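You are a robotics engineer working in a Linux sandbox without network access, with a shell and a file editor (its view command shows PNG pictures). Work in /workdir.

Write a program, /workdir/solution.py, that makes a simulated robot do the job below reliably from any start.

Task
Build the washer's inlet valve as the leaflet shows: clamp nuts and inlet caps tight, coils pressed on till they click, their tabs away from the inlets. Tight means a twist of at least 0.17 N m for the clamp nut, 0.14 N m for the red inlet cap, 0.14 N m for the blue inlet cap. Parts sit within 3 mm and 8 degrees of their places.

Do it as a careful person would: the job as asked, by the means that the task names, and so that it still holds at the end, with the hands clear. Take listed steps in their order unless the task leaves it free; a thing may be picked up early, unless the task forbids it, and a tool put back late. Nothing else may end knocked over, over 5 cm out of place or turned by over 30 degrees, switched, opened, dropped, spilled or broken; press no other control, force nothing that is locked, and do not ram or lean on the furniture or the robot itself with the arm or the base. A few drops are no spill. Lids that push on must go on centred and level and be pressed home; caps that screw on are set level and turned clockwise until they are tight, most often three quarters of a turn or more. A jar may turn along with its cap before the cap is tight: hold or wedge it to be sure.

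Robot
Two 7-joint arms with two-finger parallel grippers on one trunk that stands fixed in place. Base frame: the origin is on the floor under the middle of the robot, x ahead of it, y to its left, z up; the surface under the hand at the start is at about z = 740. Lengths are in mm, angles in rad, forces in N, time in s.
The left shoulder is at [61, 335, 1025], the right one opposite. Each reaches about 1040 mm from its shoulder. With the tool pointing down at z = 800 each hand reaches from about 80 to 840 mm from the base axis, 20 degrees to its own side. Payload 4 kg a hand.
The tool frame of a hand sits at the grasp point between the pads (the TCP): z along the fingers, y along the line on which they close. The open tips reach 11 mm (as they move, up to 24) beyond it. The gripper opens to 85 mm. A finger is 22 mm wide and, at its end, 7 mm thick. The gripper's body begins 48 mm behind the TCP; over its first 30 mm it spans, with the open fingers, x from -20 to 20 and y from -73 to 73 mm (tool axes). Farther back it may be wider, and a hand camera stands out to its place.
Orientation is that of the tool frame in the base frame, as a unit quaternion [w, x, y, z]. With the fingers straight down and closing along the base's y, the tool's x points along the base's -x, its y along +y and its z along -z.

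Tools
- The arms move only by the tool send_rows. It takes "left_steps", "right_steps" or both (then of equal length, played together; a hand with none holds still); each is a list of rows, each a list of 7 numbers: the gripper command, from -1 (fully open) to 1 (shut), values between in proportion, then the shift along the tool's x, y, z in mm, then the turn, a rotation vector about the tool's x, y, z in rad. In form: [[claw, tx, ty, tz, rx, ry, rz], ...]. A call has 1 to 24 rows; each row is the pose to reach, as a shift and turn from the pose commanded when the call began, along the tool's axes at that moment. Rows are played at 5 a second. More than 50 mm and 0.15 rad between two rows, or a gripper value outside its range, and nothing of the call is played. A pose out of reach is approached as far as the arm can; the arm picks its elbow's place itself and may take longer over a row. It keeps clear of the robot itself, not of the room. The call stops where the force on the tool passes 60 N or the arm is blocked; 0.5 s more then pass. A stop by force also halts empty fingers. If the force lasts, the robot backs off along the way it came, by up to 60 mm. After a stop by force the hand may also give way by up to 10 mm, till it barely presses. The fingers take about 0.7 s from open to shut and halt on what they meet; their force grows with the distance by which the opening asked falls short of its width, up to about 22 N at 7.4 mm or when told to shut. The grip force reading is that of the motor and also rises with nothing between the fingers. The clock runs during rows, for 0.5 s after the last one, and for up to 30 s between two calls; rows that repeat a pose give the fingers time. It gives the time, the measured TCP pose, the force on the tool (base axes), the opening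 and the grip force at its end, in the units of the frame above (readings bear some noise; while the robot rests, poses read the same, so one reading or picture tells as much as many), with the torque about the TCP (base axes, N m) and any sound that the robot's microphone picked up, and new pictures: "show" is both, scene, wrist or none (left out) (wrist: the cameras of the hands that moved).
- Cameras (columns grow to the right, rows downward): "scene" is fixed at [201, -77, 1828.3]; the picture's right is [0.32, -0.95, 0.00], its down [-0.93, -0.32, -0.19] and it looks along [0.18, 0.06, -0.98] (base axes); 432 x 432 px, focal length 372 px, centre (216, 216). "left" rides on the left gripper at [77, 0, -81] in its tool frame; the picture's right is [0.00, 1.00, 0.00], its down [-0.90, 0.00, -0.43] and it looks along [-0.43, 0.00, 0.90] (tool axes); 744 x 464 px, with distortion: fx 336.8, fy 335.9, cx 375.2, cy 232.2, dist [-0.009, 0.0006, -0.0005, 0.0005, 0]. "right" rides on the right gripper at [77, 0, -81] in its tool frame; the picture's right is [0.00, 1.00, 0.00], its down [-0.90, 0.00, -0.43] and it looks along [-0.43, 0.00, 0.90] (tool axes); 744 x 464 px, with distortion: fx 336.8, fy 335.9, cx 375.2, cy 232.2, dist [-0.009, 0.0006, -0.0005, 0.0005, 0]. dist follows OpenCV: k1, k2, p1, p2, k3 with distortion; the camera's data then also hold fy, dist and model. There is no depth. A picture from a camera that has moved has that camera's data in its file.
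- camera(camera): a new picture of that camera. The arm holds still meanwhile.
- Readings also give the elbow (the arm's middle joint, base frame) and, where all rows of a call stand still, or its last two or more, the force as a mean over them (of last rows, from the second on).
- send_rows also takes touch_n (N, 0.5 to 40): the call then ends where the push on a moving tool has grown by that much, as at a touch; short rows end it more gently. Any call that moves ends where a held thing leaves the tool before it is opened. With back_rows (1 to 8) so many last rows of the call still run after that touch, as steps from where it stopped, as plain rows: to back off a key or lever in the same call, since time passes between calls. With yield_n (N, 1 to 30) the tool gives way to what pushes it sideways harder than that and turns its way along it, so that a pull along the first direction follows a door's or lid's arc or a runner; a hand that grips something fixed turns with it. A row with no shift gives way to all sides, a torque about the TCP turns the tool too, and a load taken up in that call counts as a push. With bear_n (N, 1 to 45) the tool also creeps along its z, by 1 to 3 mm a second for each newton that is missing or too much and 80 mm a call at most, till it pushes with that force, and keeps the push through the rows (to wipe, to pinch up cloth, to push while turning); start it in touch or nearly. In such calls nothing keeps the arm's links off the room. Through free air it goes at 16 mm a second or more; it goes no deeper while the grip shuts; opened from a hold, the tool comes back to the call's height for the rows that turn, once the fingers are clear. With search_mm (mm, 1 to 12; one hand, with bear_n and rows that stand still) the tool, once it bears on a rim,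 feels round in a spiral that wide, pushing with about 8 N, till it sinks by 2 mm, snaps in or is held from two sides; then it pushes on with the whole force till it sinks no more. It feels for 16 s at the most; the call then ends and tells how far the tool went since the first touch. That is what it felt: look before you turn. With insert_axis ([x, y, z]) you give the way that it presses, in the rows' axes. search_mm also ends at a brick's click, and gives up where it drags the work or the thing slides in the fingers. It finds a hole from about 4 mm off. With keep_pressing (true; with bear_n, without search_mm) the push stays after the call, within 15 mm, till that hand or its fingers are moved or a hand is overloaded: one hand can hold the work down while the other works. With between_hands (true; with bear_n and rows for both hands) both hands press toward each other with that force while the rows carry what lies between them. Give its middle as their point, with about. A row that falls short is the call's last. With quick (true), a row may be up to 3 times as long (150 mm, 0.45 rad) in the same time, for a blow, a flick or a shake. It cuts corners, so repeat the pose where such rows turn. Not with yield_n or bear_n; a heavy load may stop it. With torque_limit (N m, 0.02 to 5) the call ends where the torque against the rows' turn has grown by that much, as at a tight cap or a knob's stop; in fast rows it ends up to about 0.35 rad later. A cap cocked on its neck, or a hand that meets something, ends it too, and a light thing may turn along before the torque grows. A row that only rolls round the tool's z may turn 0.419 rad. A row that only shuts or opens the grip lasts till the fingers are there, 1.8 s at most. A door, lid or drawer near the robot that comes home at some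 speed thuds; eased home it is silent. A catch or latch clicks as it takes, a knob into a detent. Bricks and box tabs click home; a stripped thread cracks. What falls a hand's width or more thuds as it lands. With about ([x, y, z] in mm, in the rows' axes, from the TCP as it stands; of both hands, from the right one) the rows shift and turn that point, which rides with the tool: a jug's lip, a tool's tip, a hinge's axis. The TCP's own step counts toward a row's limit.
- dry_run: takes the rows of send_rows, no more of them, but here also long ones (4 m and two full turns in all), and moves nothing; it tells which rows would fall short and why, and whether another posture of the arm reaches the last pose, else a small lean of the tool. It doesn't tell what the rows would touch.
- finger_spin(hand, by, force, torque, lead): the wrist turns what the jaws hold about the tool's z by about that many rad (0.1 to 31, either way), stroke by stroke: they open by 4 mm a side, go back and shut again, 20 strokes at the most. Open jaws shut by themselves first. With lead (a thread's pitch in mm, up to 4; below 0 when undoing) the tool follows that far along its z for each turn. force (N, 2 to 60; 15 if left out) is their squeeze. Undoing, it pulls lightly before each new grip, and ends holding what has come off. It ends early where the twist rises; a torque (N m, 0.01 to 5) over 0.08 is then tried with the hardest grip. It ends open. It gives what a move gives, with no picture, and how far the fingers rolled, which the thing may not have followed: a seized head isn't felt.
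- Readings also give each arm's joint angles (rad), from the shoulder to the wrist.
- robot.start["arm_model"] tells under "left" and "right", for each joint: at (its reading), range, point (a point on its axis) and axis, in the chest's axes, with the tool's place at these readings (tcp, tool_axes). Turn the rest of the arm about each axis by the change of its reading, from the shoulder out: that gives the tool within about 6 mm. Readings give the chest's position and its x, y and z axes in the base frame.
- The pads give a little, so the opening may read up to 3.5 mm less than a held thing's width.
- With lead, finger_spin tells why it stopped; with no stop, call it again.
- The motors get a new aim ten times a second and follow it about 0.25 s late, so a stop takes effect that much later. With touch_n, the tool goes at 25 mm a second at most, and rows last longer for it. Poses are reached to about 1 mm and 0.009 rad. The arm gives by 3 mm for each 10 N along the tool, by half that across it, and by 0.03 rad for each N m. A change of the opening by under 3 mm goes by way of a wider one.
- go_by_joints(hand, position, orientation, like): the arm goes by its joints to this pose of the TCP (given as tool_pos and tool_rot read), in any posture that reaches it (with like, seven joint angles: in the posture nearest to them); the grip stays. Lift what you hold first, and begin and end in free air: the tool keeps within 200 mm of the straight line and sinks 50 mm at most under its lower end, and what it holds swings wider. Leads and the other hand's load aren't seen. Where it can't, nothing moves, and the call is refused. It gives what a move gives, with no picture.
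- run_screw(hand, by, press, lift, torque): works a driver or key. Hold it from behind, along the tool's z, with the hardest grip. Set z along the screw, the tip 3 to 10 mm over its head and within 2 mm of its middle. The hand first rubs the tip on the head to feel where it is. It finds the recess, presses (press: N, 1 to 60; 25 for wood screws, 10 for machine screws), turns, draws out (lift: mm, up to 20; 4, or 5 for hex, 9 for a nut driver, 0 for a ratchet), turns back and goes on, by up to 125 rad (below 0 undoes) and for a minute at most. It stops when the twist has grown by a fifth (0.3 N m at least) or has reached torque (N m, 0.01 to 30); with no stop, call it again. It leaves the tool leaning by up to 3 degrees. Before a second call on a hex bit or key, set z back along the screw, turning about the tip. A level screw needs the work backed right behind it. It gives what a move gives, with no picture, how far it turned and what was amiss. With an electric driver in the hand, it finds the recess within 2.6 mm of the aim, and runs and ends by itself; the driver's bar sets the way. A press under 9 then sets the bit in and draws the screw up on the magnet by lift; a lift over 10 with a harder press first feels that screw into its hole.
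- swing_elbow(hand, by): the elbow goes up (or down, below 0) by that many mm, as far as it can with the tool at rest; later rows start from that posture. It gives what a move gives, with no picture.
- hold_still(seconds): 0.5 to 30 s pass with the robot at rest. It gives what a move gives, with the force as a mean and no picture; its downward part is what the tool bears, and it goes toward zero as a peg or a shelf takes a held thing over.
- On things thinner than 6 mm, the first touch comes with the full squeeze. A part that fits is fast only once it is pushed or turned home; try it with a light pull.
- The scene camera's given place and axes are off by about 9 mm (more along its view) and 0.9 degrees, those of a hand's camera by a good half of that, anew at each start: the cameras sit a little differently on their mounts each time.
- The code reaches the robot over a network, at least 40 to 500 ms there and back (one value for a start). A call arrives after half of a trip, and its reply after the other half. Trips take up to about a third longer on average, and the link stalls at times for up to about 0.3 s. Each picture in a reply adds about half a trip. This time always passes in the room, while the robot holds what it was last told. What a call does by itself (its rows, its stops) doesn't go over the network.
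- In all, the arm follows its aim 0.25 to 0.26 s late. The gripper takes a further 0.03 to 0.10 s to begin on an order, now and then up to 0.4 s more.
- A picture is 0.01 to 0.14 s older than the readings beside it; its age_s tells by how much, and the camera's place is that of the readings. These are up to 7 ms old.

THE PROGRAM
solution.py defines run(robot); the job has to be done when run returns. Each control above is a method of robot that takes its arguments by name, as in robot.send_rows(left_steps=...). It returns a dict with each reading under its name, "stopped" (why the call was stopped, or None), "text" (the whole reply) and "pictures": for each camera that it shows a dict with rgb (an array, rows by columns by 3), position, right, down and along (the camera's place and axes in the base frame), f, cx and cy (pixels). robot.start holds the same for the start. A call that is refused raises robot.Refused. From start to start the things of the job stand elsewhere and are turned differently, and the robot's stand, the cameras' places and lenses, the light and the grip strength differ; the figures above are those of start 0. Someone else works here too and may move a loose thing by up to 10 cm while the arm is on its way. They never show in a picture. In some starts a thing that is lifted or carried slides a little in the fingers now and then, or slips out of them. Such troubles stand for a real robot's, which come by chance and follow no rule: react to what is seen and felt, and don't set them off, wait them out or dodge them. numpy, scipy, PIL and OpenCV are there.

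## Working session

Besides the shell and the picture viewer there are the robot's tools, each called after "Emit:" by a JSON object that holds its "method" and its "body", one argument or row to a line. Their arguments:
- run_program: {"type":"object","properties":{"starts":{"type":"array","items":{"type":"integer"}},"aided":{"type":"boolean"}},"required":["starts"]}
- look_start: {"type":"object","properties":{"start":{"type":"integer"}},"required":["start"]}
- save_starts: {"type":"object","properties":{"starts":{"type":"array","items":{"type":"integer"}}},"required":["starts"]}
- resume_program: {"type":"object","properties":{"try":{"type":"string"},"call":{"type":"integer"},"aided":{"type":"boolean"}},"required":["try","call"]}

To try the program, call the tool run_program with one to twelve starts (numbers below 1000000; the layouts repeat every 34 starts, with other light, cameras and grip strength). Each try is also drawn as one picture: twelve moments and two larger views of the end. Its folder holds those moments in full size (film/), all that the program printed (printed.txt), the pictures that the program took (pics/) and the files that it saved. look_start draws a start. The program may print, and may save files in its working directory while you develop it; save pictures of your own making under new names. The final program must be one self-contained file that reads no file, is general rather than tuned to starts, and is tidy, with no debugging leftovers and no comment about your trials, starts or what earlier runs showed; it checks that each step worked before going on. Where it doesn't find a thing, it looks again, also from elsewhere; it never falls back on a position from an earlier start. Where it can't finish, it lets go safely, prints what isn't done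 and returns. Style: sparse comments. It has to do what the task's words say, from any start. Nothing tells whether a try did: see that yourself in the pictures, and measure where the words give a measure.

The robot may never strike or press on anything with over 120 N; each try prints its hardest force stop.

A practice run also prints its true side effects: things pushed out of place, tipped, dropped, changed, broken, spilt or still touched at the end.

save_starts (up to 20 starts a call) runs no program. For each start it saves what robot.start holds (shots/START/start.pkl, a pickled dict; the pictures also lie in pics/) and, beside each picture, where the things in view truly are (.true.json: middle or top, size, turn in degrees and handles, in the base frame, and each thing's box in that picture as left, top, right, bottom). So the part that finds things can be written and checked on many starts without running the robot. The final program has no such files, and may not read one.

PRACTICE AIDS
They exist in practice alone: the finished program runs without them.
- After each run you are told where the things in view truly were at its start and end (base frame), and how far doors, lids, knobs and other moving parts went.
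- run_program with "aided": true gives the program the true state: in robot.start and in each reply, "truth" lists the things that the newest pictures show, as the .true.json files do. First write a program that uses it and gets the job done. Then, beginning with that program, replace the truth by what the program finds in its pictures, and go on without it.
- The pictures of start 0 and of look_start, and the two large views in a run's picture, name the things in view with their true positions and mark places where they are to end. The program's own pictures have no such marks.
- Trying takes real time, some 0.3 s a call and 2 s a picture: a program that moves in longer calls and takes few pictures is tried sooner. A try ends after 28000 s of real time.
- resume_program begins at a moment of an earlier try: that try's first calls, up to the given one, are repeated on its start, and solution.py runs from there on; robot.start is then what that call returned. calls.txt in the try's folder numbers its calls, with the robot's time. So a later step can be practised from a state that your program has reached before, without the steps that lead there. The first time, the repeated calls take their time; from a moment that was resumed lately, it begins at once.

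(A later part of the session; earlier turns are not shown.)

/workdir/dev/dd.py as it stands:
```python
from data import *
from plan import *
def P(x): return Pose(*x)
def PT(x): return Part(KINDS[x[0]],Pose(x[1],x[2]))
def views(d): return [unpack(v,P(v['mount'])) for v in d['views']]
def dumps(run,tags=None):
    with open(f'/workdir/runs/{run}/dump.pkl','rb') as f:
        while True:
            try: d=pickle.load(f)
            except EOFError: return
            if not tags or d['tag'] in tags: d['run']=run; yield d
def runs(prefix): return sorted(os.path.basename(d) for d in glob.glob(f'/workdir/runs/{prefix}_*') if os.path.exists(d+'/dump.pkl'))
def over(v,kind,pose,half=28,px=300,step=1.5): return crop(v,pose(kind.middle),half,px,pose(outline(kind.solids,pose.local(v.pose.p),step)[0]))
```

```bash
cd /workdir/dev && ls && wc -l *.py | tail -30 && cat build.sh && cat mkresume.py
```

```text
arm.py
base0.py
bg.py
build.sh
cal.pkl
cal2.pkl
calib.py
chain.py
clues.py
data.py
dbg.py
dd.py
ev.sh
exp1.py
exp2.py
fit2.py
fitdims.py
fitfix.py
fitparts.py
fix.json
geom.py
job.py
job_v1.py
leaf.pkl
lg.sh
log.py
mkresume.py
parts.py
pl.py
plan.py
po.pkl
po2.pkl
recal.pkl
recal.py
room.py
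seg.sh
shapes.py
slips.py
st.py
stats.py
sub.py
sv.py
t1.py
t2.py
t3.py
t4.py
tc.py
th.py
ti.py
tm.py
tm2.py
tp.py
tq.py
tr.py
truevalves.npy
tv.py
ty.py
tz.py
valves.npy
view.py
view0.py
    28 mkresume.py
   118 parts.py
    17 pl.py
   258 plan.py
    21 recal.py
   107 room.py
    46 shapes.py
     9 slips.py
    23 st.py
    28 stats.py
     2 sub.py
     7 sv.py
    10 t1.py
    23 t2.py
    21 t3.py
     7 t4.py
     9 tc.py
     9 th.py
    13 ti.py
    16 tm.py
    13 tm2.py
    34 tp.py
     8 tq.py
    19 tr.py
    23 tv.py
    15 ty.py
    10 tz.py
   200 view.py
    63 view0.py
  3598 total
#!/bin/bash
# ./build.sh [final]
cd /workdir/dev; pat='#DEV'; [ "$1" = final ] && pat='#DEV\|#LOG'
for f in geom shapes view parts clues arm room plan log job; do grep -v "$pat" $f.py; echo; done | cat -s > /tmp/s.py
python3 - <<'P'
import re
s=open('/tmp/s.py').read()
s=re.sub(r'\n+(?=(def |class |@functools|# -----))',lambda m:'\n\n\n',s)
s=re.sub(r'(@functools[^\n]*)\n\n\n',r'\1\n',s)
s=re.sub(r'(# -----[^\n]*)\n\n\n',r'\1\n\n',s)
open('/workdir/solution.py','w').write(s.rstrip()+'\n')
P
cd /workdir; python3 -c "import solution" && wc -l solution.py
# mkresume.py run call 'body'  -> appends a practice run() to solution.py
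from dd import *
run,call,body=sys.argv[1],int(sys.argv[2]),sys.argv[3]
s=int(run.split('start')[1]); st=pickle.load(open(f'/workdir/shots/{s}/start.pkl','rb')) if s<34 else pickle.load(open(f'/workdir/shots/{s%34}/start.pkl','rb'))
D=[d for d in dumps(run) if d['call']<=call]
sv=[d for d in D if d['tag']=='survey'][0]
mounts={'right':sv['views'][0]['mount'],'left':sv['views'][-1]['mount']}
frames={}
for d in dumps(run,['held']):
    for n,m in mounts.items():
        if np.allclose(m[0],d['views'][0]['mount'][0],atol=.01): frames[n]=d['frame']
for n in mounts: frames.setdefault(n,list(frames.values())[0])
nf=max(len(d['fitted']) for d in D if 'fitted' in d)
loose=[d for d in D if 'others' in d][-1]['others']
L=lambda x:[np.array(a).tolist() if not isinstance(a,int) else a for a in x]
open('/workdir/solution.py','a').write(f'''

def run(robot):
    robot.start.setdefault('arm_model', {json.loads(json.dumps(st['arm_model'],default=lambda a:np.array(a).tolist()))!r})
    robot = Spy(robot); job = Job(robot)
    for arm in job.arms:
        arm.reframe(Pose(*{ {n:L(f) for n,f in frames.items()}!r}[arm.name])); arm.mount = Pose(*{ {n:L(f) for n,f in mounts.items()}!r}[arm.name]); arm.opening = min(85, arm.gap)
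    job.leaflet = Pose(*{L(sv['leaflet'])!r}); job.fixed = fixed_heights(job.leaflet); job.fitted = SEATS[:{nf}]; job.surveys = 1
    job.loose = [p for p in (Part(KINDS[k], Pose(p, R), fit=0.5) for k, p, R in {[L(x) for x in loose]!r}) if p.centre[2] < 35]
    left, right = job.arms; seat = SEATS[{nf}]
    {body}
    job.leave()
''')
```

```bash
cd /workdir/dev && ./build.sh final && sed -n 1,620p ../solution.py
```

```text
2129 solution.py
"""Builds the washer's inlet valve with two arms, guided by the hand cameras and by touch."""
import contextlib
import copy
import functools
import itertools
import re

import cv2
import numpy as np
from scipy.spatial import ConvexHull
from scipy.spatial.transform import Rotation

cv2.setNumThreads(1)
X, Y, Z = np.eye(3)
DOWN = np.diag([-1.0, 1.0, -1.0])


class Setback(Exception):
    """A step went wrong in a way that another try may mend."""


# ---------------------------------------------------------------- frames

def unit(v):
    return v / np.maximum(np.linalg.norm(v, axis=-1, keepdims=True), 1e-12)


def turn(vector):
    return cv2.Rodrigues(np.asarray(vector, float))[0]


def spin(degrees):
    return turn(Z * np.radians(degrees))


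def turn_between(a, b):
    return Rotation.from_matrix(a.T @ b).as_rotvec()


def angle(a, b):
    return np.degrees(np.arccos(np.clip(unit(a) @ unit(b), -1, 1)))


def heading(v):
    return np.degrees(np.arctan2(v[1], v[0]))


def along_axis(axis, toward=X):
    """Axes with z on the given axis and x as near as can be to 'toward'."""
    y = unit(np.cross(axis, toward + 1e-6 * np.array([0.3, 0.5, 0.8])))
    return np.stack([np.cross(y, axis), y, np.broadcast_to(axis, y.shape)], -1)


class Pose:
    def __init__(self, p=(0, 0, 0), R=np.eye(3)):
        self.p, self.R = np.array(p, float), np.array(R, float)

    def __call__(self, points):
        return np.asarray(points, float) @ self.R.T + self.p

    def __matmul__(self, other):
        return Pose(self(other.p), self.R @ other.R)

    def local(self, points):
        return (np.asarray(points, float) - self.p) @ self.R

    def inverse(self):
        return Pose(-self.p @ self.R, self.R.T)

    def moved(self, shift):
        return Pose(self.p + shift, self.R)

    def nudged(self, x):
        """Shifted (mm) and turned (degrees) along and about its own axes."""
        return self @ Pose(x[:3], turn(np.radians(x[3:6])))

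    @property
    def axis(self):
        return self.R[:, 2]


def lattice(*axes):
    return np.stack(np.meshgrid(*axes, indexing='ij'), -1).reshape(-1, len(axes)).astype(float)


def climb(score, x, spread, rounds=6, count=96):
    """Cross-entropy search for the best score near x."""
    random = np.random.default_rng(0)
    x, spread = np.array(x, float), np.array(spread, float)
    for _ in range(rounds):
        tries = x + random.standard_normal((count, len(x))) * spread
        tries[0] = x
        best = tries[np.argsort(-score(tries))[:count // 8]]
        x, spread = best.mean(0), 0.7 * best.std(0) + 0.3 * spread
    return x, score(x[None])[0]


def least_squares(residuals, x, weights, scale, firmness):
    """Robust Gauss-Newton steps; firmness holds each unknown near zero."""
    for _ in range(2):
        r = residuals(x)
        J = np.array([(residuals(x + e * 1e-3) - r) / 1e-3 for e in np.eye(len(x))])
        JW = J * weights / (1 + (r / scale) ** 2)
        x = x - np.linalg.solve(JW @ J.T + np.diag(firmness), JW @ r + firmness * x)
    return x


# ---------------------------------------------------------------- shapes

(RED, GREEN, BLUE, YELLOW, BRASS, CREAM, WHITE, BLACK, STEEL, MIRROR, GLINT, LID,
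 SLATE, WOOD, FLOOR, MAT, TABLE) = range(17)


class Lathe:
    """A turned solid; rows are (radius, height, material up to the next row), outside to the right."""

    def __init__(self, rows, at=(0, 0, 0), axis=Z):
        self.pose = Pose(at, along_axis(axis))
        rows = np.array(rows, float)
        self.r, self.z, self.material = rows[:, 0], rows[:, 1], rows[:-1, 2].astype(int)

    def cast(self, origin, rays):
        o, d = self.pose.local(origin), rays @ self.pose.R
        r0, z0, dr, dz = (v[:, None] for v in (self.r[:-1], self.z[:-1], np.diff(self.r), np.diff(self.z)))
        flat = np.abs(dz[:, 0]) < 1e-6
        dd, od, oo = (d[:, :2] ** 2).sum(1), d[:, :2] @ o[:2], o[:2] @ o[:2]
        t = np.empty((len(flat), len(d)))
        with np.errstate(all='ignore'):
            tf = (z0[flat] - o[2]) / d[:, 2]
            s = (np.sqrt(oo + 2 * tf * od + tf * tf * dd) - r0[flat]) / dr[flat]
            t[flat] = np.where((s >= 0) & (s <= 1) & (tf > 0), tf, np.inf)
            k = dr[~flat] / dz[~flat]
            radius = r0[~flat] + k * (o[2] - z0[~flat])
            a, b, c = dd - (k * d[:, 2]) ** 2, od - radius * k * d[:, 2], oo - radius ** 2
            tc = (-b - np.sign(dz[~flat]) * np.sqrt(b * b - a * c)) / a
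            s = (o[2] + tc * d[:, 2] - z0[~flat]) / dz[~flat]
            t[~flat] = np.where((s >= 0) & (s <= 1) & (tc > 0), tc, np.inf)
        return t.min(0), self.material[t.argmin(0)]

    def edges(self, eye, step):
        e = self.pose.local(eye)
        points, tangents = [], []
        for r, z in sorted(set(zip(self.r, self.z))):
            if r > 0:
                a = np.linspace(0, 2 * np.pi, max(10, int(2 * np.pi * r / step)), endpoint=False)
                points.append(np.c_[r * np.cos(a), r * np.sin(a), np.full(len(a), z)])
                tangents.append(np.c_[-np.sin(a), np.cos(a), 0 * a])
        for r0, z0, dr, dz in zip(self.r, self.z, np.diff(self.r), np.diff(self.z)):
            if dz > 1.5:
                c = (r0 + dr / dz * (e[2] - z0)) / max(np.hypot(*e[:2]), 1e-6)
                n = max(1, round(dz / step))
                s = (np.arange(n)[:, None] + 0.5) / n
                for a in np.arctan2(e[1], e[0]) + np.arccos(c) * np.array([1, -1]) if abs(c) < 1 else ():
                    out = np.array([np.cos(a), np.sin(a), 0])
                    points.append((r0 + s * dr) * out + (z0 + s * dz) * Z)
                    tangents.append(np.tile(unit(dr * out + dz * Z), (n, 1)))
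        return self.pose(np.vstack(points)), np.vstack(tangents) @ self.pose.R.T


class Box:
    def __init__(self, xs, ys, zs, material):
        self.low, self.high = np.sort(np.array([xs, ys, zs], float)).T
        self.material = material

    def cast(self, origin, rays):
        with np.errstate(all='ignore'):
            a, b = (self.low - origin) / rays, (self.high - origin) / rays
        near, far = np.minimum(a, b).max(1), np.maximum(a, b).min(1)
        return np.where((near <= far) & (near > 0), near, np.inf), np.full(len(rays), self.material)

    def edges(self, eye, step):
        points, tangents = [], []
        size = self.high - self.low
        for k in range(3):
            n = round(size[k] / step)
            for corner in lattice(*[(0, 1) if width > 1 else [0.5] for width in np.delete(size, k)]):
                s = np.tile(np.insert(corner, k, 0), (n, 1))
                s[:, k] = (np.arange(n) + 0.5) / max(n, 1)
                points.append(self.low + s * size)
                tangents.append(np.tile(np.eye(3)[k], (n, 1)))
        return np.vstack(points), np.vstack(tangents)


def cast(solids, origin, rays):
    """Distance to and material of what each ray meets first (inf and -1 for nothing)."""
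    depth, material = np.full(len(rays), np.inf), np.full(len(rays), -1)
    for solid in solids:
        t, m = solid.cast(origin, rays)
        material = np.where(t < depth, m, material)
        depth = np.minimum(t, depth)
    return depth, material


def outline(solids, eye, step):
    """Visible edge points, their tangents, and whether the material changes across them."""
    points, tangents = (np.vstack(a) for a in zip(*(s.edges(eye, step) for s in solids)))
    distance = np.linalg.norm(points - eye, axis=1)
    across = 0.02 * unit(np.cross(tangents, points - eye))
    depth, material = cast(solids, eye, unit(np.vstack([points + across, points - across]) - eye))
    depth, material = depth.reshape(2, -1) - distance, material.reshape(2, -1)
    seen = (depth.min(0) > -3.5) & (depth.max(0) > -0.6) & (depth.min(0) < 3.5)
    return points[seen], tangents[seen], (material[0] != material[1])[seen]

# The valve's frame: origin on the mat under the middle of the base plate, x from the inlets
# toward the chambers, y toward the hot side.
ROW_X, INLET_X = 24.1, -33.9
CHAMBER_Y, INLET_Y, STUD_Y, STUD_TOP = 48.0, 40.0, 95.0, 69.7
BASE_HALF, BASE_TOP = (64.3, 119.6), 13.8
TABLE_Z, TABLE_FRONT, TABLE_LEFT = -12.0, -235.6, 439.4


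def valve_body():
    top = BASE_TOP
    solids = [Box((-BASE_HALF[0], BASE_HALF[0]), (-BASE_HALF[1], BASE_HALF[1]), (1.3, top), SLATE),
              Lathe([(10.5, -48, WHITE), (10.5, 48, WHITE)], (ROW_X, 0, 26), Y)]
    for side, colour in ((1, RED), (0, GREEN), (-1, BLUE)):
        solids += [Lathe([(16.5, top, WHITE), (16.5, 43.3, WHITE), (13.4, 43.3, WHITE), (13.4, 40.1, WHITE),
                          (3.7, 40.1, BLACK), (0, 40.1, BLACK)], (ROW_X, side * CHAMBER_Y, 0)),
                   Lathe([(5.3, 24, colour), (5.3, 62.1, colour), (0, 62.1, colour)],
                         (0, side * CHAMBER_Y, 23.6), X)]
    for side, colour in ((1, RED), (-1, BLUE)):
        solids += [Lathe([(17, top, colour), (17, 30.7, colour), (12.4, 30.7, WHITE), (12.4, 44.8, WHITE),
                          (9.4, 44.8, WHITE), (9.4, 30.7, WHITE), (0, 30.7, WHITE)], (INLET_X, side * INLET_Y, 0)),
                   Lathe([(7.7, -22, WHITE), (7.7, 24, WHITE)], (0, side * INLET_Y, 23.2), X),
                   Lathe([(8.9, top, STEEL), (8.9, 54.8, STEEL), (2.5, 54.8, STEEL), (2.5, 70, STEEL),
                          (0, 70, STEEL)], (ROW_X, side * STUD_Y, 0)),
                   Box((-40, -27.6), (side * 65, side * 99.3), (top, top + 0.1), WHITE)]
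        solids += [Lathe([(3.4, top + 0.6, WHITE), (0, top + 0.6, WHITE)], (x, side * 111.2, 0)) for x in (-56, 56)]
    return solids

VALVE = valve_body()

BOARD = [Box((-195, 103.3), (-349.6, 349.6), (TABLE_Z, -0.1), WOOD), Box((-192.6, 100.9), (-347.2, 347.2), (-1, 0), MAT)]
RINGS = [Lathe([(9.2, 0, WOOD), (9.2, 6.5, WOOD), (4.4, 6.5, WOOD), (4.4, 0, WOOD)], (-46, y, 0)) for y in (174, 242, 310)]
LEAFLET = [Box((0, 150), (-212, 212), (0, 300), WHITE)]
LEAFLET_RIM = [Box((-7, 150), (-219, 219), (-5, 300), WHITE)]


def leaflet_pose(x, y, yaw):
    return Pose((x, y, TABLE_Z), spin(yaw) @ turn(Y * np.radians(30)))


def ground(points):
    """The height of the table, the board or the valve's base under some points."""
    over = [((points[..., :2] >= box.low[:2]) & (points[..., :2] <= box.high[:2])).all(-1) for box in (VALVE[0], BOARD[0])]
    return np.select(over, [BASE_TOP, 0.0], TABLE_Z)


# ---------------------------------------------------------------- pictures

CAMERA = Pose((77, 0, -81), np.array([[0, 1, 0], [-0.90259, 0, -0.43051], [-0.43051, 0, 0.90259]]).T)


def tip_reach(gap):
    return np.sqrt(57.15 ** 2 - (gap / 2 - 5.2) ** 2) - 32.5


@functools.lru_cache(2)
def straightening(fx, fy, cx, cy, dist, size):
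    K = np.array([[fx, 0, cx], [0, fy, cy], [0, 0, 1]])
    return cv2.initUndistortRectifyMap(K, np.array(dist), None, K, size, cv2.CV_16SC2)


def sample(image, uv):
    flat = np.ascontiguousarray(uv, np.float32).reshape(-1, uv.shape[-2], 2)
    out = cv2.remap(image, flat, None, cv2.INTER_LINEAR, borderMode=cv2.BORDER_CONSTANT)
    return out.reshape(uv.shape[:-1] + image.shape[2:])


def blurred(image, sigma):
    return cv2.GaussianBlur(image, (0, 0), sigma)


def finger_hulls(gap):
    y, z = gap / 2, tip_reach(gap)
    pad = lattice((-11, 11), (y, y + 7.5), (z - 38, z))
    backing = lattice((-11, 11), (y + 2, y + 14), (z - 44, z - 6))
    links = np.vstack([lattice((-20, 20), (y, y + 32), (z - 50, z - 37)), lattice((-20, 20), (0, 73), (-70, -50))])
    return [hull * [1, side, 1] for hull in (pad, backing, links) for side in (1, -1)]


class View:
    """A hand camera's picture with the distortion taken out."""

    def __init__(self, picture, gap):
        self.f = np.array([picture['f'], picture.get('fy', picture['f'])])
        self.c = np.array([picture['cx'], picture['cy']])
        self.size = picture['rgb'].shape[1::-1]
        maps = straightening(*self.f, *self.c, tuple(picture.get('dist', np.zeros(5))), self.size)
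        self.rgb = cv2.remap(picture['rgb'], *maps, cv2.INTER_CUBIC, borderMode=cv2.BORDER_REPLICATE)
        U, _, V = np.linalg.svd(np.array([picture['right'], picture['down'], picture['along']]).T)
        self.given, self.gap = Pose(picture['position'], U @ V), gap

    def place(self, tool, mount, margin=3):
        """Sets where the picture was taken from, and masks the fingers."""
        self.tool, self.pose = tool, tool @ mount
        self.free = np.zeros(self.size[::-1], np.uint8)
        self.free[3:-3, 3:-3] = 1
        for hull in finger_hulls(self.gap):
            corners = cv2.convexHull(np.int32(self.project(hull, mount).clip(-9000, 9000)))
            cv2.fillConvexPoly(self.free, corners, 0)
            cv2.polylines(self.free, [corners], True, 0, 2 * margin)
        return self

    def project(self, points, pose=None):
        q = (pose or self.pose).local(points)
        return q[..., :2] / np.maximum(q[..., 2:], 1) * self.f + self.c

    def rays(self, uv):
        q = (uv - self.c) / self.f
        return unit(np.concatenate([q, np.ones_like(q[..., :1])], -1)) @ self.pose.R.T

    def sees(self, points):
        return sample(self.free, self.project(np.atleast_2d(points))) > 0

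    def match(self, points, tangents, reach):
        """For each edge point: the nearest clear edge in the picture, its normal and its weight."""
        uv = self.project(points)
        along = unit(self.project(points + 0.1 * tangents) - uv)
        normal = along[:, ::-1] * [1, -1]
        steps = np.arange(-reach - 2, reach + 2.1, 0.5)
        line = uv[:, None] + steps[:, None] * normal[:, None]
        profile = sum(sample(self.rgb, line + d * along[:, None]).astype(np.float32) for d in (-1.2, -0.4, 0.4, 1.2)) / 4
        profile = (profile[:, :-2] + 2 * profile[:, 1:-1] + profile[:, 2:]) / 4
        slope = np.linalg.norm(profile[:, 2:] - profile[:, :-2], axis=2) / (profile.mean((1, 2))[:, None] + 25)
        steps, before, here, after = steps[3:-3], slope[:, :-2], slope[:, 1:-1], slope[:, 2:]
        merit = np.sqrt(here) * np.exp(-0.5 * (steps / (0.6 * reach)) ** 2) * (here >= before) * (here > after)
        best = np.arange(len(uv)), merit.argmax(1)
        before, here, after = before[best], here[best], after[best]
        offset = steps[best[1]] + 0.25 * np.clip((before - after) / np.minimum(before - 2 * here + after, -1e-9), -1, 1)
        weight = (merit[best] > 0) * np.clip((here - 0.02) / 0.08, 0, 1) * self.sees(points)
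        return uv + offset[:, None] * normal, normal, weight


class Edges:
    """The edges of some solids, paired with those that a picture shows near them."""

    def __init__(self, view, solids, pose, reach, step, screens=()):
        eye = view.pose.p
        points, tangents, marked = outline(solids, pose.local(eye), step)
        seen, sight = view.sees(pose(points)), pose(points) - eye
        for others, place in screens:
            seen &= cast(others, place.local(eye), unit(sight) @ place.R)[0] > np.linalg.norm(sight, axis=1) - 2
        seen[0] = True
        self.view, self.points, self.worth = view, points[seen], 0.4 + 0.6 * marked[seen]
< truncated 4 characters >    self.found, self.normal, weight = view.match(pose(self.points), tangents[seen] @ pose.R.T, reach)
        self.weight = weight * self.worth

    def misses(self, pose, camera=None):
        return ((self.view.project(pose(self.points), camera) - self.found) * self.normal).sum(1)


# ---------------------------------------------------------------- the valve and the leaflet

PAINT = np.full((TABLE + 1, 3), 100.0)
PAINT[[SLATE, WHITE, RED, BLUE, GREEN, MAT, TABLE, BLACK]] = [
    (70, 72, 80), (170, 165, 155), (140, 30, 30), (30, 60, 120), (50, 120, 60), (85, 105, 130), (115, 118, 110), (40, 40, 40)]


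def valve_pattern(eye, step):
    rays = unit(lattice(np.arange(-80, 81, step), np.arange(-135, 136, step), [BASE_TOP]) - eye)
    depth, material = cast(VALVE, eye, rays)
    depth = np.where(material < 0, -eye[2] / rays[:, 2], depth)
    return eye + depth[:, None] * rays, np.where(material < 0, MAT, material)


def placed(points, tries, z):
    """The points shifted and turned by each row (x, y, yaw) of tries."""
    points, tries = np.float32(points), np.float32(tries)
    c, s = np.cos(np.radians(tries[:, 2:3])), np.sin(np.radians(tries[:, 2:3]))
    x, y = points[:, 0], points[:, 1]
    return np.stack([tries[:, :1] + c * x - s * y, tries[:, 1:2] + s * x + c * y, z + points[:, 2] + 0 * c], -1)


def likeness(view, blur):
    """A function that correlates the picture's colours at some places with those of given materials."""
    image = np.dstack([blurred(np.log(view.rgb + np.float32(15)), blur), view.free])

    def score(places, materials):
        seen = sample(image, view.project(places))
        weight = seen[..., 3:]
        a, b = (c - (c * weight).sum(1, keepdims=True) / (weight.sum(1, keepdims=True) + 1e-3)
                for c in (seen[..., :3], np.float32(np.log(PAINT[materials] + 15))))
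        a, b = (c - 0.6 * c.mean(2, keepdims=True) for c in (a, b))
        aa, bb, ab = ((c * weight).sum((1, 2)) for c in (a * a, b * b, a * b))
        return ab / np.sqrt(aa * bb + 1e-3) * np.sqrt(weight.mean((1, 2)))
    return score


def find_pattern(views, points, materials, z, tries, spread):
    """The (x, y, yaw) at which a pattern best fits the views, and how well."""
    def scores(blur):
        scorers = [likeness(view, blur) for view in views]
        return lambda rows: sum(score(placed(points, rows, z), materials) for score in scorers) / len(views)
    score = scores(5)
    coarse = np.concatenate([score(tries[i:i + 400]) for i in range(0, len(tries), 400)])
    del score
    return climb(scores(3), tries[coarse.argmax()], spread)


def find_valve(views, z):
    tries = lattice(np.arange(320, 780, 14), np.arange(-260, 300, 14), np.arange(-40, 41, 10))
    (x, y, yaw), score = find_pattern(views, *valve_pattern(5000 * Z, 11), z, tries, (8, 8, 5))
    return Pose((x, y, z), spin(yaw)), score


def calibrate(views, mount, rough):
    """Corrects the valve's frame and the camera's mount together. Also gives the share of edges that fit."""
    x = np.zeros(10)
    if rough:
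        patterns = [(view, likeness(view, 2.5), *valve_pattern(view.pose.p, 7)) for view in views]
        x[[0, 1, 3, 4, 5, 6]] = climb(lambda rows: sum(
            score(placed(points, rows, 0) - (rows[:, 3:] @ view.pose.R.T)[:, None], materials)
            for view, score, points, materials in patterns), np.zeros(6), (5, 5, 1.5, 4, 4, 6), 10, 64)[0]
    for reach in (6, 4, 3, 2, 2) if rough else (4, 2, 2):
        for view in views:
            view.pose = view.tool @ mount.nudged(x[4:])
        edges = [Edges(view, solids, Pose(x[:3], spin(x[3])), reach, step)
                 for view in views for solids, step in ((VALVE, 4), (BOARD + RINGS, 8))]

        def misses(x):
            valve, camera = Pose(x[:3], spin(x[3])), mount.nudged(x[4:])
            return np.concatenate([e.misses(valve, e.view.tool @ camera) for e in edges])
        x = least_squares(misses, x, np.concatenate([e.weight for e in edges]), reach / 3,
                          np.array([0.01, 0.01, 0.1, 0.01, 0.04, 0.04, 0.04, 4, 4, 4]))
    fit = np.concatenate([e.weight for e in edges]) @ np.exp(-misses(x) ** 2) / sum(e.worth.sum() for e in edges)
    return Pose(x[:3], spin(x[3])), mount.nudged(x[4:]), fit


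def find_leaflet(views):
    """Finds the sheet by the three dark drawings along its foot."""
    sheet = lattice([0], np.arange(-205, 206, 10), np.arange(4, 100, 10))
    y, z = sheet[:, 1:].T
    ink = np.select([(abs(y + 125) < 65) & (abs(z - 45) < 36), np.hypot((y - 26) / 58, (z - 42 - 0.2 * (y - 26)) / 28) < 1,
                     np.hypot((y - 152) / 44, (z - 40) / 24) < 1], [SLATE, SLATE, STEEL], WHITE)
    front = lattice((-6, -16), np.arange(-220, 221, 10), [0])
    points, materials = np.vstack([sheet @ leaflet_pose(0, 0, 0).R.T, front]), np.r_[ink, np.full(len(front), TABLE)]
    tries = lattice(np.arange(130, 330, 12), np.arange(-180, 181, 15), np.arange(-28, 29, 4))
    place, score = find_pattern(views, points, materials, TABLE_Z, tries, (7, 9, 3))
    for reach in (5, 3):
        edges = [Edges(view, LEAFLET, leaflet_pose(*place), reach, 8) for view in views]
        weights = np.concatenate([e.weight * (e.points[:, 0] < 1) for e in edges])
        place = place + least_squares(lambda x: np.concatenate([e.misses(leaflet_pose(*place + x)) for e in edges]),
                                      np.zeros(3), weights, reach / 3, np.ones(3))
    return leaflet_pose(*place), score


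# ---------------------------------------------------------------- parts

EDGE_WORTH = 4.0


class Kind:
    """A sort of loose part. Its frame has the origin in the middle of its foot and z up, as it is fitted.

    bands are the (radius, bottom, top) stretches that the fingers may hold; for fitting they hold the first,
    with their tips at the height 'tips'. 'lying' is the tilt at which the part rests on its side.
    """

    def __init__(self, name, colour, solids, bands=(), tips=0, lying=90, turned=True):
        self.name, self.colour, self.solids, self.turned = name, colour, solids, turned
        self.bands, self.tips, self.lying = bands, tips, lying
        self.pieces = [solid.edges(1e3 * X, 5)[0] for solid in solids]
        self.skin = np.vstack(self.pieces)
        self.hull = self.skin[ConvexHull(self.skin).vertices]
        self.middle = self.skin[:, 2].max() / 2 * Z
        self.radius = np.linalg.norm(self.skin - self.middle, axis=1).max()
        self.looks, self.body = {}, self if turned else Kind(name, colour, solids[:1])

    def samples(self, eye, faces, edges):
        """Rows (point, tangent, material, weight) that sample the faces and then the edges seen from the eye."""
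        R, count = along_axis(unit(self.middle - eye)), 200
        for _ in range(2):
            k = np.arange(count) + 0.5
            disc = 1.05 * self.radius * np.sqrt(k / count)[:, None] * np.c_[np.cos(2.39996 * k), np.sin(2.39996 * k), 0 * k]
            rays = unit(self.middle + disc @ R.T - eye)
            depth, material = cast(self.solids, eye, rays)
            hit, area = material >= 0, np.pi * (1.05 * self.radius) ** 2 / count
            count = int(count * faces / max(hit.sum(), 4))
        points, tangents, marked = outline(self.solids, eye, self.radius * 8 / edges)
        length = self.radius * 8 / edges * np.linalg.norm(np.cross(tangents, R[:, 2]), axis=1)
        rows = [np.c_[eye + depth[hit, None] * rays[hit], 0 * rays[hit], material[hit], np.full(hit.sum(), area)],
                np.c_[points, tangents, 0 * length, EDGE_WORTH * length * (0.5 + 0.5 * marked)]]
        rows = np.vstack([some[np.linspace(0, len(some) - 1, n).round().astype(int)] * np.r_[np.ones(7), len(some) / n]
                          for some, n in zip(rows, (faces, edges))])
        rows[:, :3] -= self.middle
        return np.float32(rows)

    def look(self, polar, azimuth):
        if (polar, azimuth) not in self.looks:
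            eye = self.middle + (170 + 4 * self.radius) * (spin(azimuth) @ turn(Y * np.radians(polar)))[:, 2]
            self.looks[polar, azimuth] = self.samples(eye, *[90 if self.turned else 150] * 2)
        return self.looks[polar, azimuth]


def coil(name, colour):
    body = Lathe([(6.8, 0, STEEL), (14.7, 0, colour), (14.7, 26.1, STEEL), (6.8, 26.1, colour), (6.8, 0, colour)])
    spades = [Box((19, 26.8), (y - 0.4, y + 0.4), (14.5, 20.8), BRASS) for y in (-4.35, 4.35)]
    return Kind(name, colour, [body, Box((12.8, 19), (-7.4, 7.4), (13.3, 23.3), colour), *spades],
                [(15, 2, 24)], 8, turned=False)


def cap(name, colour):
    return Kind(name, colour, [Lathe([(0, 28, colour), (14, 28, colour), (14, 0, colour), (17.2, 0, colour),
                                      (17.2, 30.7, colour), (16, 32.6, LID), (0, 32.6, LID)])], [(17.2, 1, 31)], 21)


def plate():
    holes = [Lathe([(r, 12.05, BLACK), (0, 12.05, BLACK)], (0, y, 0))
             for y, r in ((0, 7), (CHAMBER_Y, 7), (-CHAMBER_Y, 7), (STUD_Y, 3.5), (-STUD_Y, 3.5))]
    flanges = [Box((side * 18, side * 20.4), (-108, 108), (0, 9), MIRROR) for side in (1, -1)]
    return Kind('retainer plate', STEEL, [Box((-20.4, 20.4), (-108, 108), (9, 12), STEEL), *flanges, *holes],
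                [(20.4, 0, 12)], 2, turned=False)

DIAPHRAGM = Kind('diaphragm', BLACK, [Lathe([
    (0, 0, BLACK), (11.6, 0, BLACK), (11.6, 9.8, BLACK), (9.2, 11.8, WHITE), (5.9, 11.8, BLACK), (5.9, 4.5, MIRROR),
    (0, 4.5, MIRROR)])], [(11.9, 0, 10.5)], 4.5)
PLUNGER = Kind('plunger', GLINT, [Lathe([
    (0, 0.4, GLINT), (3.9, 0.4, MIRROR), (3.9, 24, GLINT), (0, 24, GLINT)])], [(4, 1, 24)], 10)
GUIDE = Kind('plunger guide', CREAM, [Lathe([
    (0, 8.8, CREAM), (13.4, 8.8, CREAM), (13.4, 0, CREAM), (16.4, 0, CREAM), (16.4, 11.8, CREAM), (6.5, 11.8, CREAM),
    (6.5, 42.7, CREAM), (0, 42.7, CREAM)])], [(6.5, 13, 42), (16.4, 0, 11)], 20, 107)
NUT = Kind('clamp nut', BRASS, [Lathe([
    (3.2, 0, BRASS), (6.9, 0, BRASS), (6.9, 10.6, BRASS), (12.3, 10.6, BRASS), (12.3, 18.3, BRASS), (11.5, 19.4, BRASS),
    (3.2, 19.4, BLACK), (3.2, 0, BLACK)])], [(12.3, 10.4, 19.2), (6.9, 0, 10)], 8)
SCREEN = Kind('filter screen', YELLOW, [Lathe([
    (0, 0, MIRROR), (8.8, 0, MIRROR), (8.8, 10.7, YELLOW), (11.3, 10.7, YELLOW), (11.3, 13, YELLOW),
    (3.4, 13, YELLOW), (3.4, 23.7, YELLOW), (0, 23.7, YELLOW)])], [(3.4, 13, 24), (8.8, 0, 10.5)], 15, 77)
PLATE = plate()
RED_COIL, GREEN_COIL, BLUE_COIL = coil('red coil', RED), coil('green coil', GREEN), coil('blue coil', BLUE)
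RED_CAP, BLUE_CAP = cap('red inlet cap', RED), cap('blue inlet cap', BLUE)
KINDS = [PLATE, GREEN_COIL, RED_CAP, RED_COIL, BLUE_CAP, BLUE_COIL, GUIDE, SCREEN, NUT, DIAPHRAGM, PLUNGER]


class Part:
    """A part at a pose.

    score, fit and lead (over the same part upside down) tell how well pictures bear it out, seen what share of it they show.
    """

    def __init__(self, kind, pose, score=0.0, fit=0.0, seen=1.0):
        self.kind, self.pose, self.score, self.fit, self.seen, self.lead = kind, pose, score, fit, seen, 0.0
        self.centre = pose(kind.middle)


def leaflet_steps():
    """The parts at their places, in the leaflet's order."""
    rows = [(kind, ROW_X, y, z) for kind, z in ((DIAPHRAGM, 40.1), (PLUNGER, 45.6), (GUIDE, 43.5))
            for y in (CHAMBER_Y, 0, -CHAMBER_Y)]
    rows += [(PLATE, ROW_X, 0, 46.2), (NUT, ROW_X, STUD_Y, 58.1), (NUT, ROW_X, -STUD_Y, 58.1),
             (RED_COIL, ROW_X, CHAMBER_Y, 58.5), (GREEN_COIL, ROW_X, 0, 58.5), (BLUE_COIL, ROW_X, -CHAMBER_Y, 58.5),
             (SCREEN, INLET_X, INLET_Y, 33.8), (SCREEN, INLET_X, -INLET_Y, 33.8),
             (RED_CAP, INLET_X, INLET_Y, 31.8), (BLUE_CAP, INLET_X, -INLET_Y, 31.8)]
    return [Part(kind, Pose(place)) for kind, *place in rows]

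SEATS = leaflet_steps()
# For what is screwed on: the thread's lead, how far over its seat the thread takes, and the least twist that is tight.
THREADS = {NUT: (1.0, 6.4, 0.17), RED_CAP: (2.0, 4.8, 0.14), BLUE_CAP: (2.0, 4.8, 0.14)}
COILS = (RED_COIL, GREEN_COIL, BLUE_COIL)
HIDES = {PLUNGER: DIAPHRAGM, GUIDE: PLUNGER, PLATE: GUIDE, RED_CAP: SCREEN, BLUE_CAP: SCREEN}


# ---------------------------------------------------------------- what stands out from the table

TONES = np.float32([[1 / 3, 1 / 3, 1 / 3], [1, 0, -1], [-0.5, 1, -0.5]])
GROUND_TONE = {MAT: (0.0, -0.29, 0.015), TABLE: (0.08, 0.02, 0.035)}
# Lightness and its spread, hue, saturation and its spread, and the spread across the hue.
COLOURS = {RED: (-0.55, 0.5, -25, 0.85, 0.3, 0.1), GREEN: (-0.6, 0.5, 108, 0.45, 0.15, 0.14),
           BLUE: (-0.5, 0.5, 182, 0.8, 0.2, 0.045), YELLOW: (0.03, 0.25, 20.5, 1.2, 0.3, 0.04),
           BRASS: (-0.25, 0.45, 17.7, 0.9, 0.33, 0.04), CREAM: (0.28, 0.28, 15.5, 0.32, 0.08, 0.025),
           WHITE: (0.52, 0.2, 30, 0.02, 0.07, 0.025), BLACK: (-1.0, 0.36, 0, 0.0, 0.14, 0.035),
           STEEL: (0.38, 0.25, 0, 0.01, 0.1, 0.03), MIRROR: (-0.15, 0.4, 0, -0.1, 0.2, 0.035)}
COVERED, SEAM = WHITE, WOOD


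def level_ground(points):
    """What shows at some points of the table top's plane."""
    x, y = points[..., 0], points[..., 1]
    return np.select([(x < TABLE_FRONT) | (y > TABLE_LEFT), (x > 330) | (y < np.maximum(-520, 0.93 * x - 655))],
                     [FLOOR, COVERED], TABLE)


def half_rays(view):
    shape = view.size[1] // 2, view.size[0] // 2
    return view.rays(lattice(*map(np.arange, shape))[:, ::-1] * 2 + 0.5), shape


def backdrop(view, things):
    """For every other pixel, the ground that should show there."""
    eye, (rays, shape) = view.pose.p, half_rays(view)
    depth = (TABLE_Z - eye[2]) / np.minimum(rays[:, 2], -1e-3)
    label = level_ground(eye + depth[:, None] * rays)
    for solids, pose in things:
        o, d = pose.local(eye), rays @ pose.R
        corners = np.vstack([solid.edges(o, 6)[0] for solid in solids])
        near = np.flatnonzero(Box(*zip(corners.min(0) - 1, corners.max(0) + 1), 0).cast(o, d)[0] < np.inf)
        t, material = cast(solids, o, d[near])
        hit = t < depth[near]
        label[near[hit]], depth[near[hit]] = material[hit], t[hit]
    label = np.uint8(label.reshape(shape))
    covered = cv2.dilate(np.uint8((label < SLATE) | (view.free[::2, ::2] == 0)), np.ones((3, 3), np.uint8))
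    label[cv2.morphologyEx(label, cv2.MORPH_GRADIENT, np.ones((3, 3), np.uint8)) > 0] = SEAM
    label[covered > 0] = COVERED
    return label


def tones(rgb):
    return np.log(rgb + np.float32(12)) @ TONES.T


def smooth(image, weight, sigma):
    small = cv2.resize(np.dstack([image * weight[..., None], weight]), None, fx=0.25, fy=0.25, interpolation=cv2.INTER_AREA)
    total = sum(share * blurred(small, sigma * k / 4) for k, share in ((1, 1), (3, 0.03), (12, 1e-3)))
    total += 1e-5 * small.mean((0, 1))
    return cv2.resize(total[..., :3] / np.maximum(total[..., 3:], 1e-12), image.shape[1::-1])


def bell(tone, centre, spreads):
    return np.exp(-0.5 * (((tone - np.float32(centre)) / np.float32(spreads)) ** 2).sum(-1))
```

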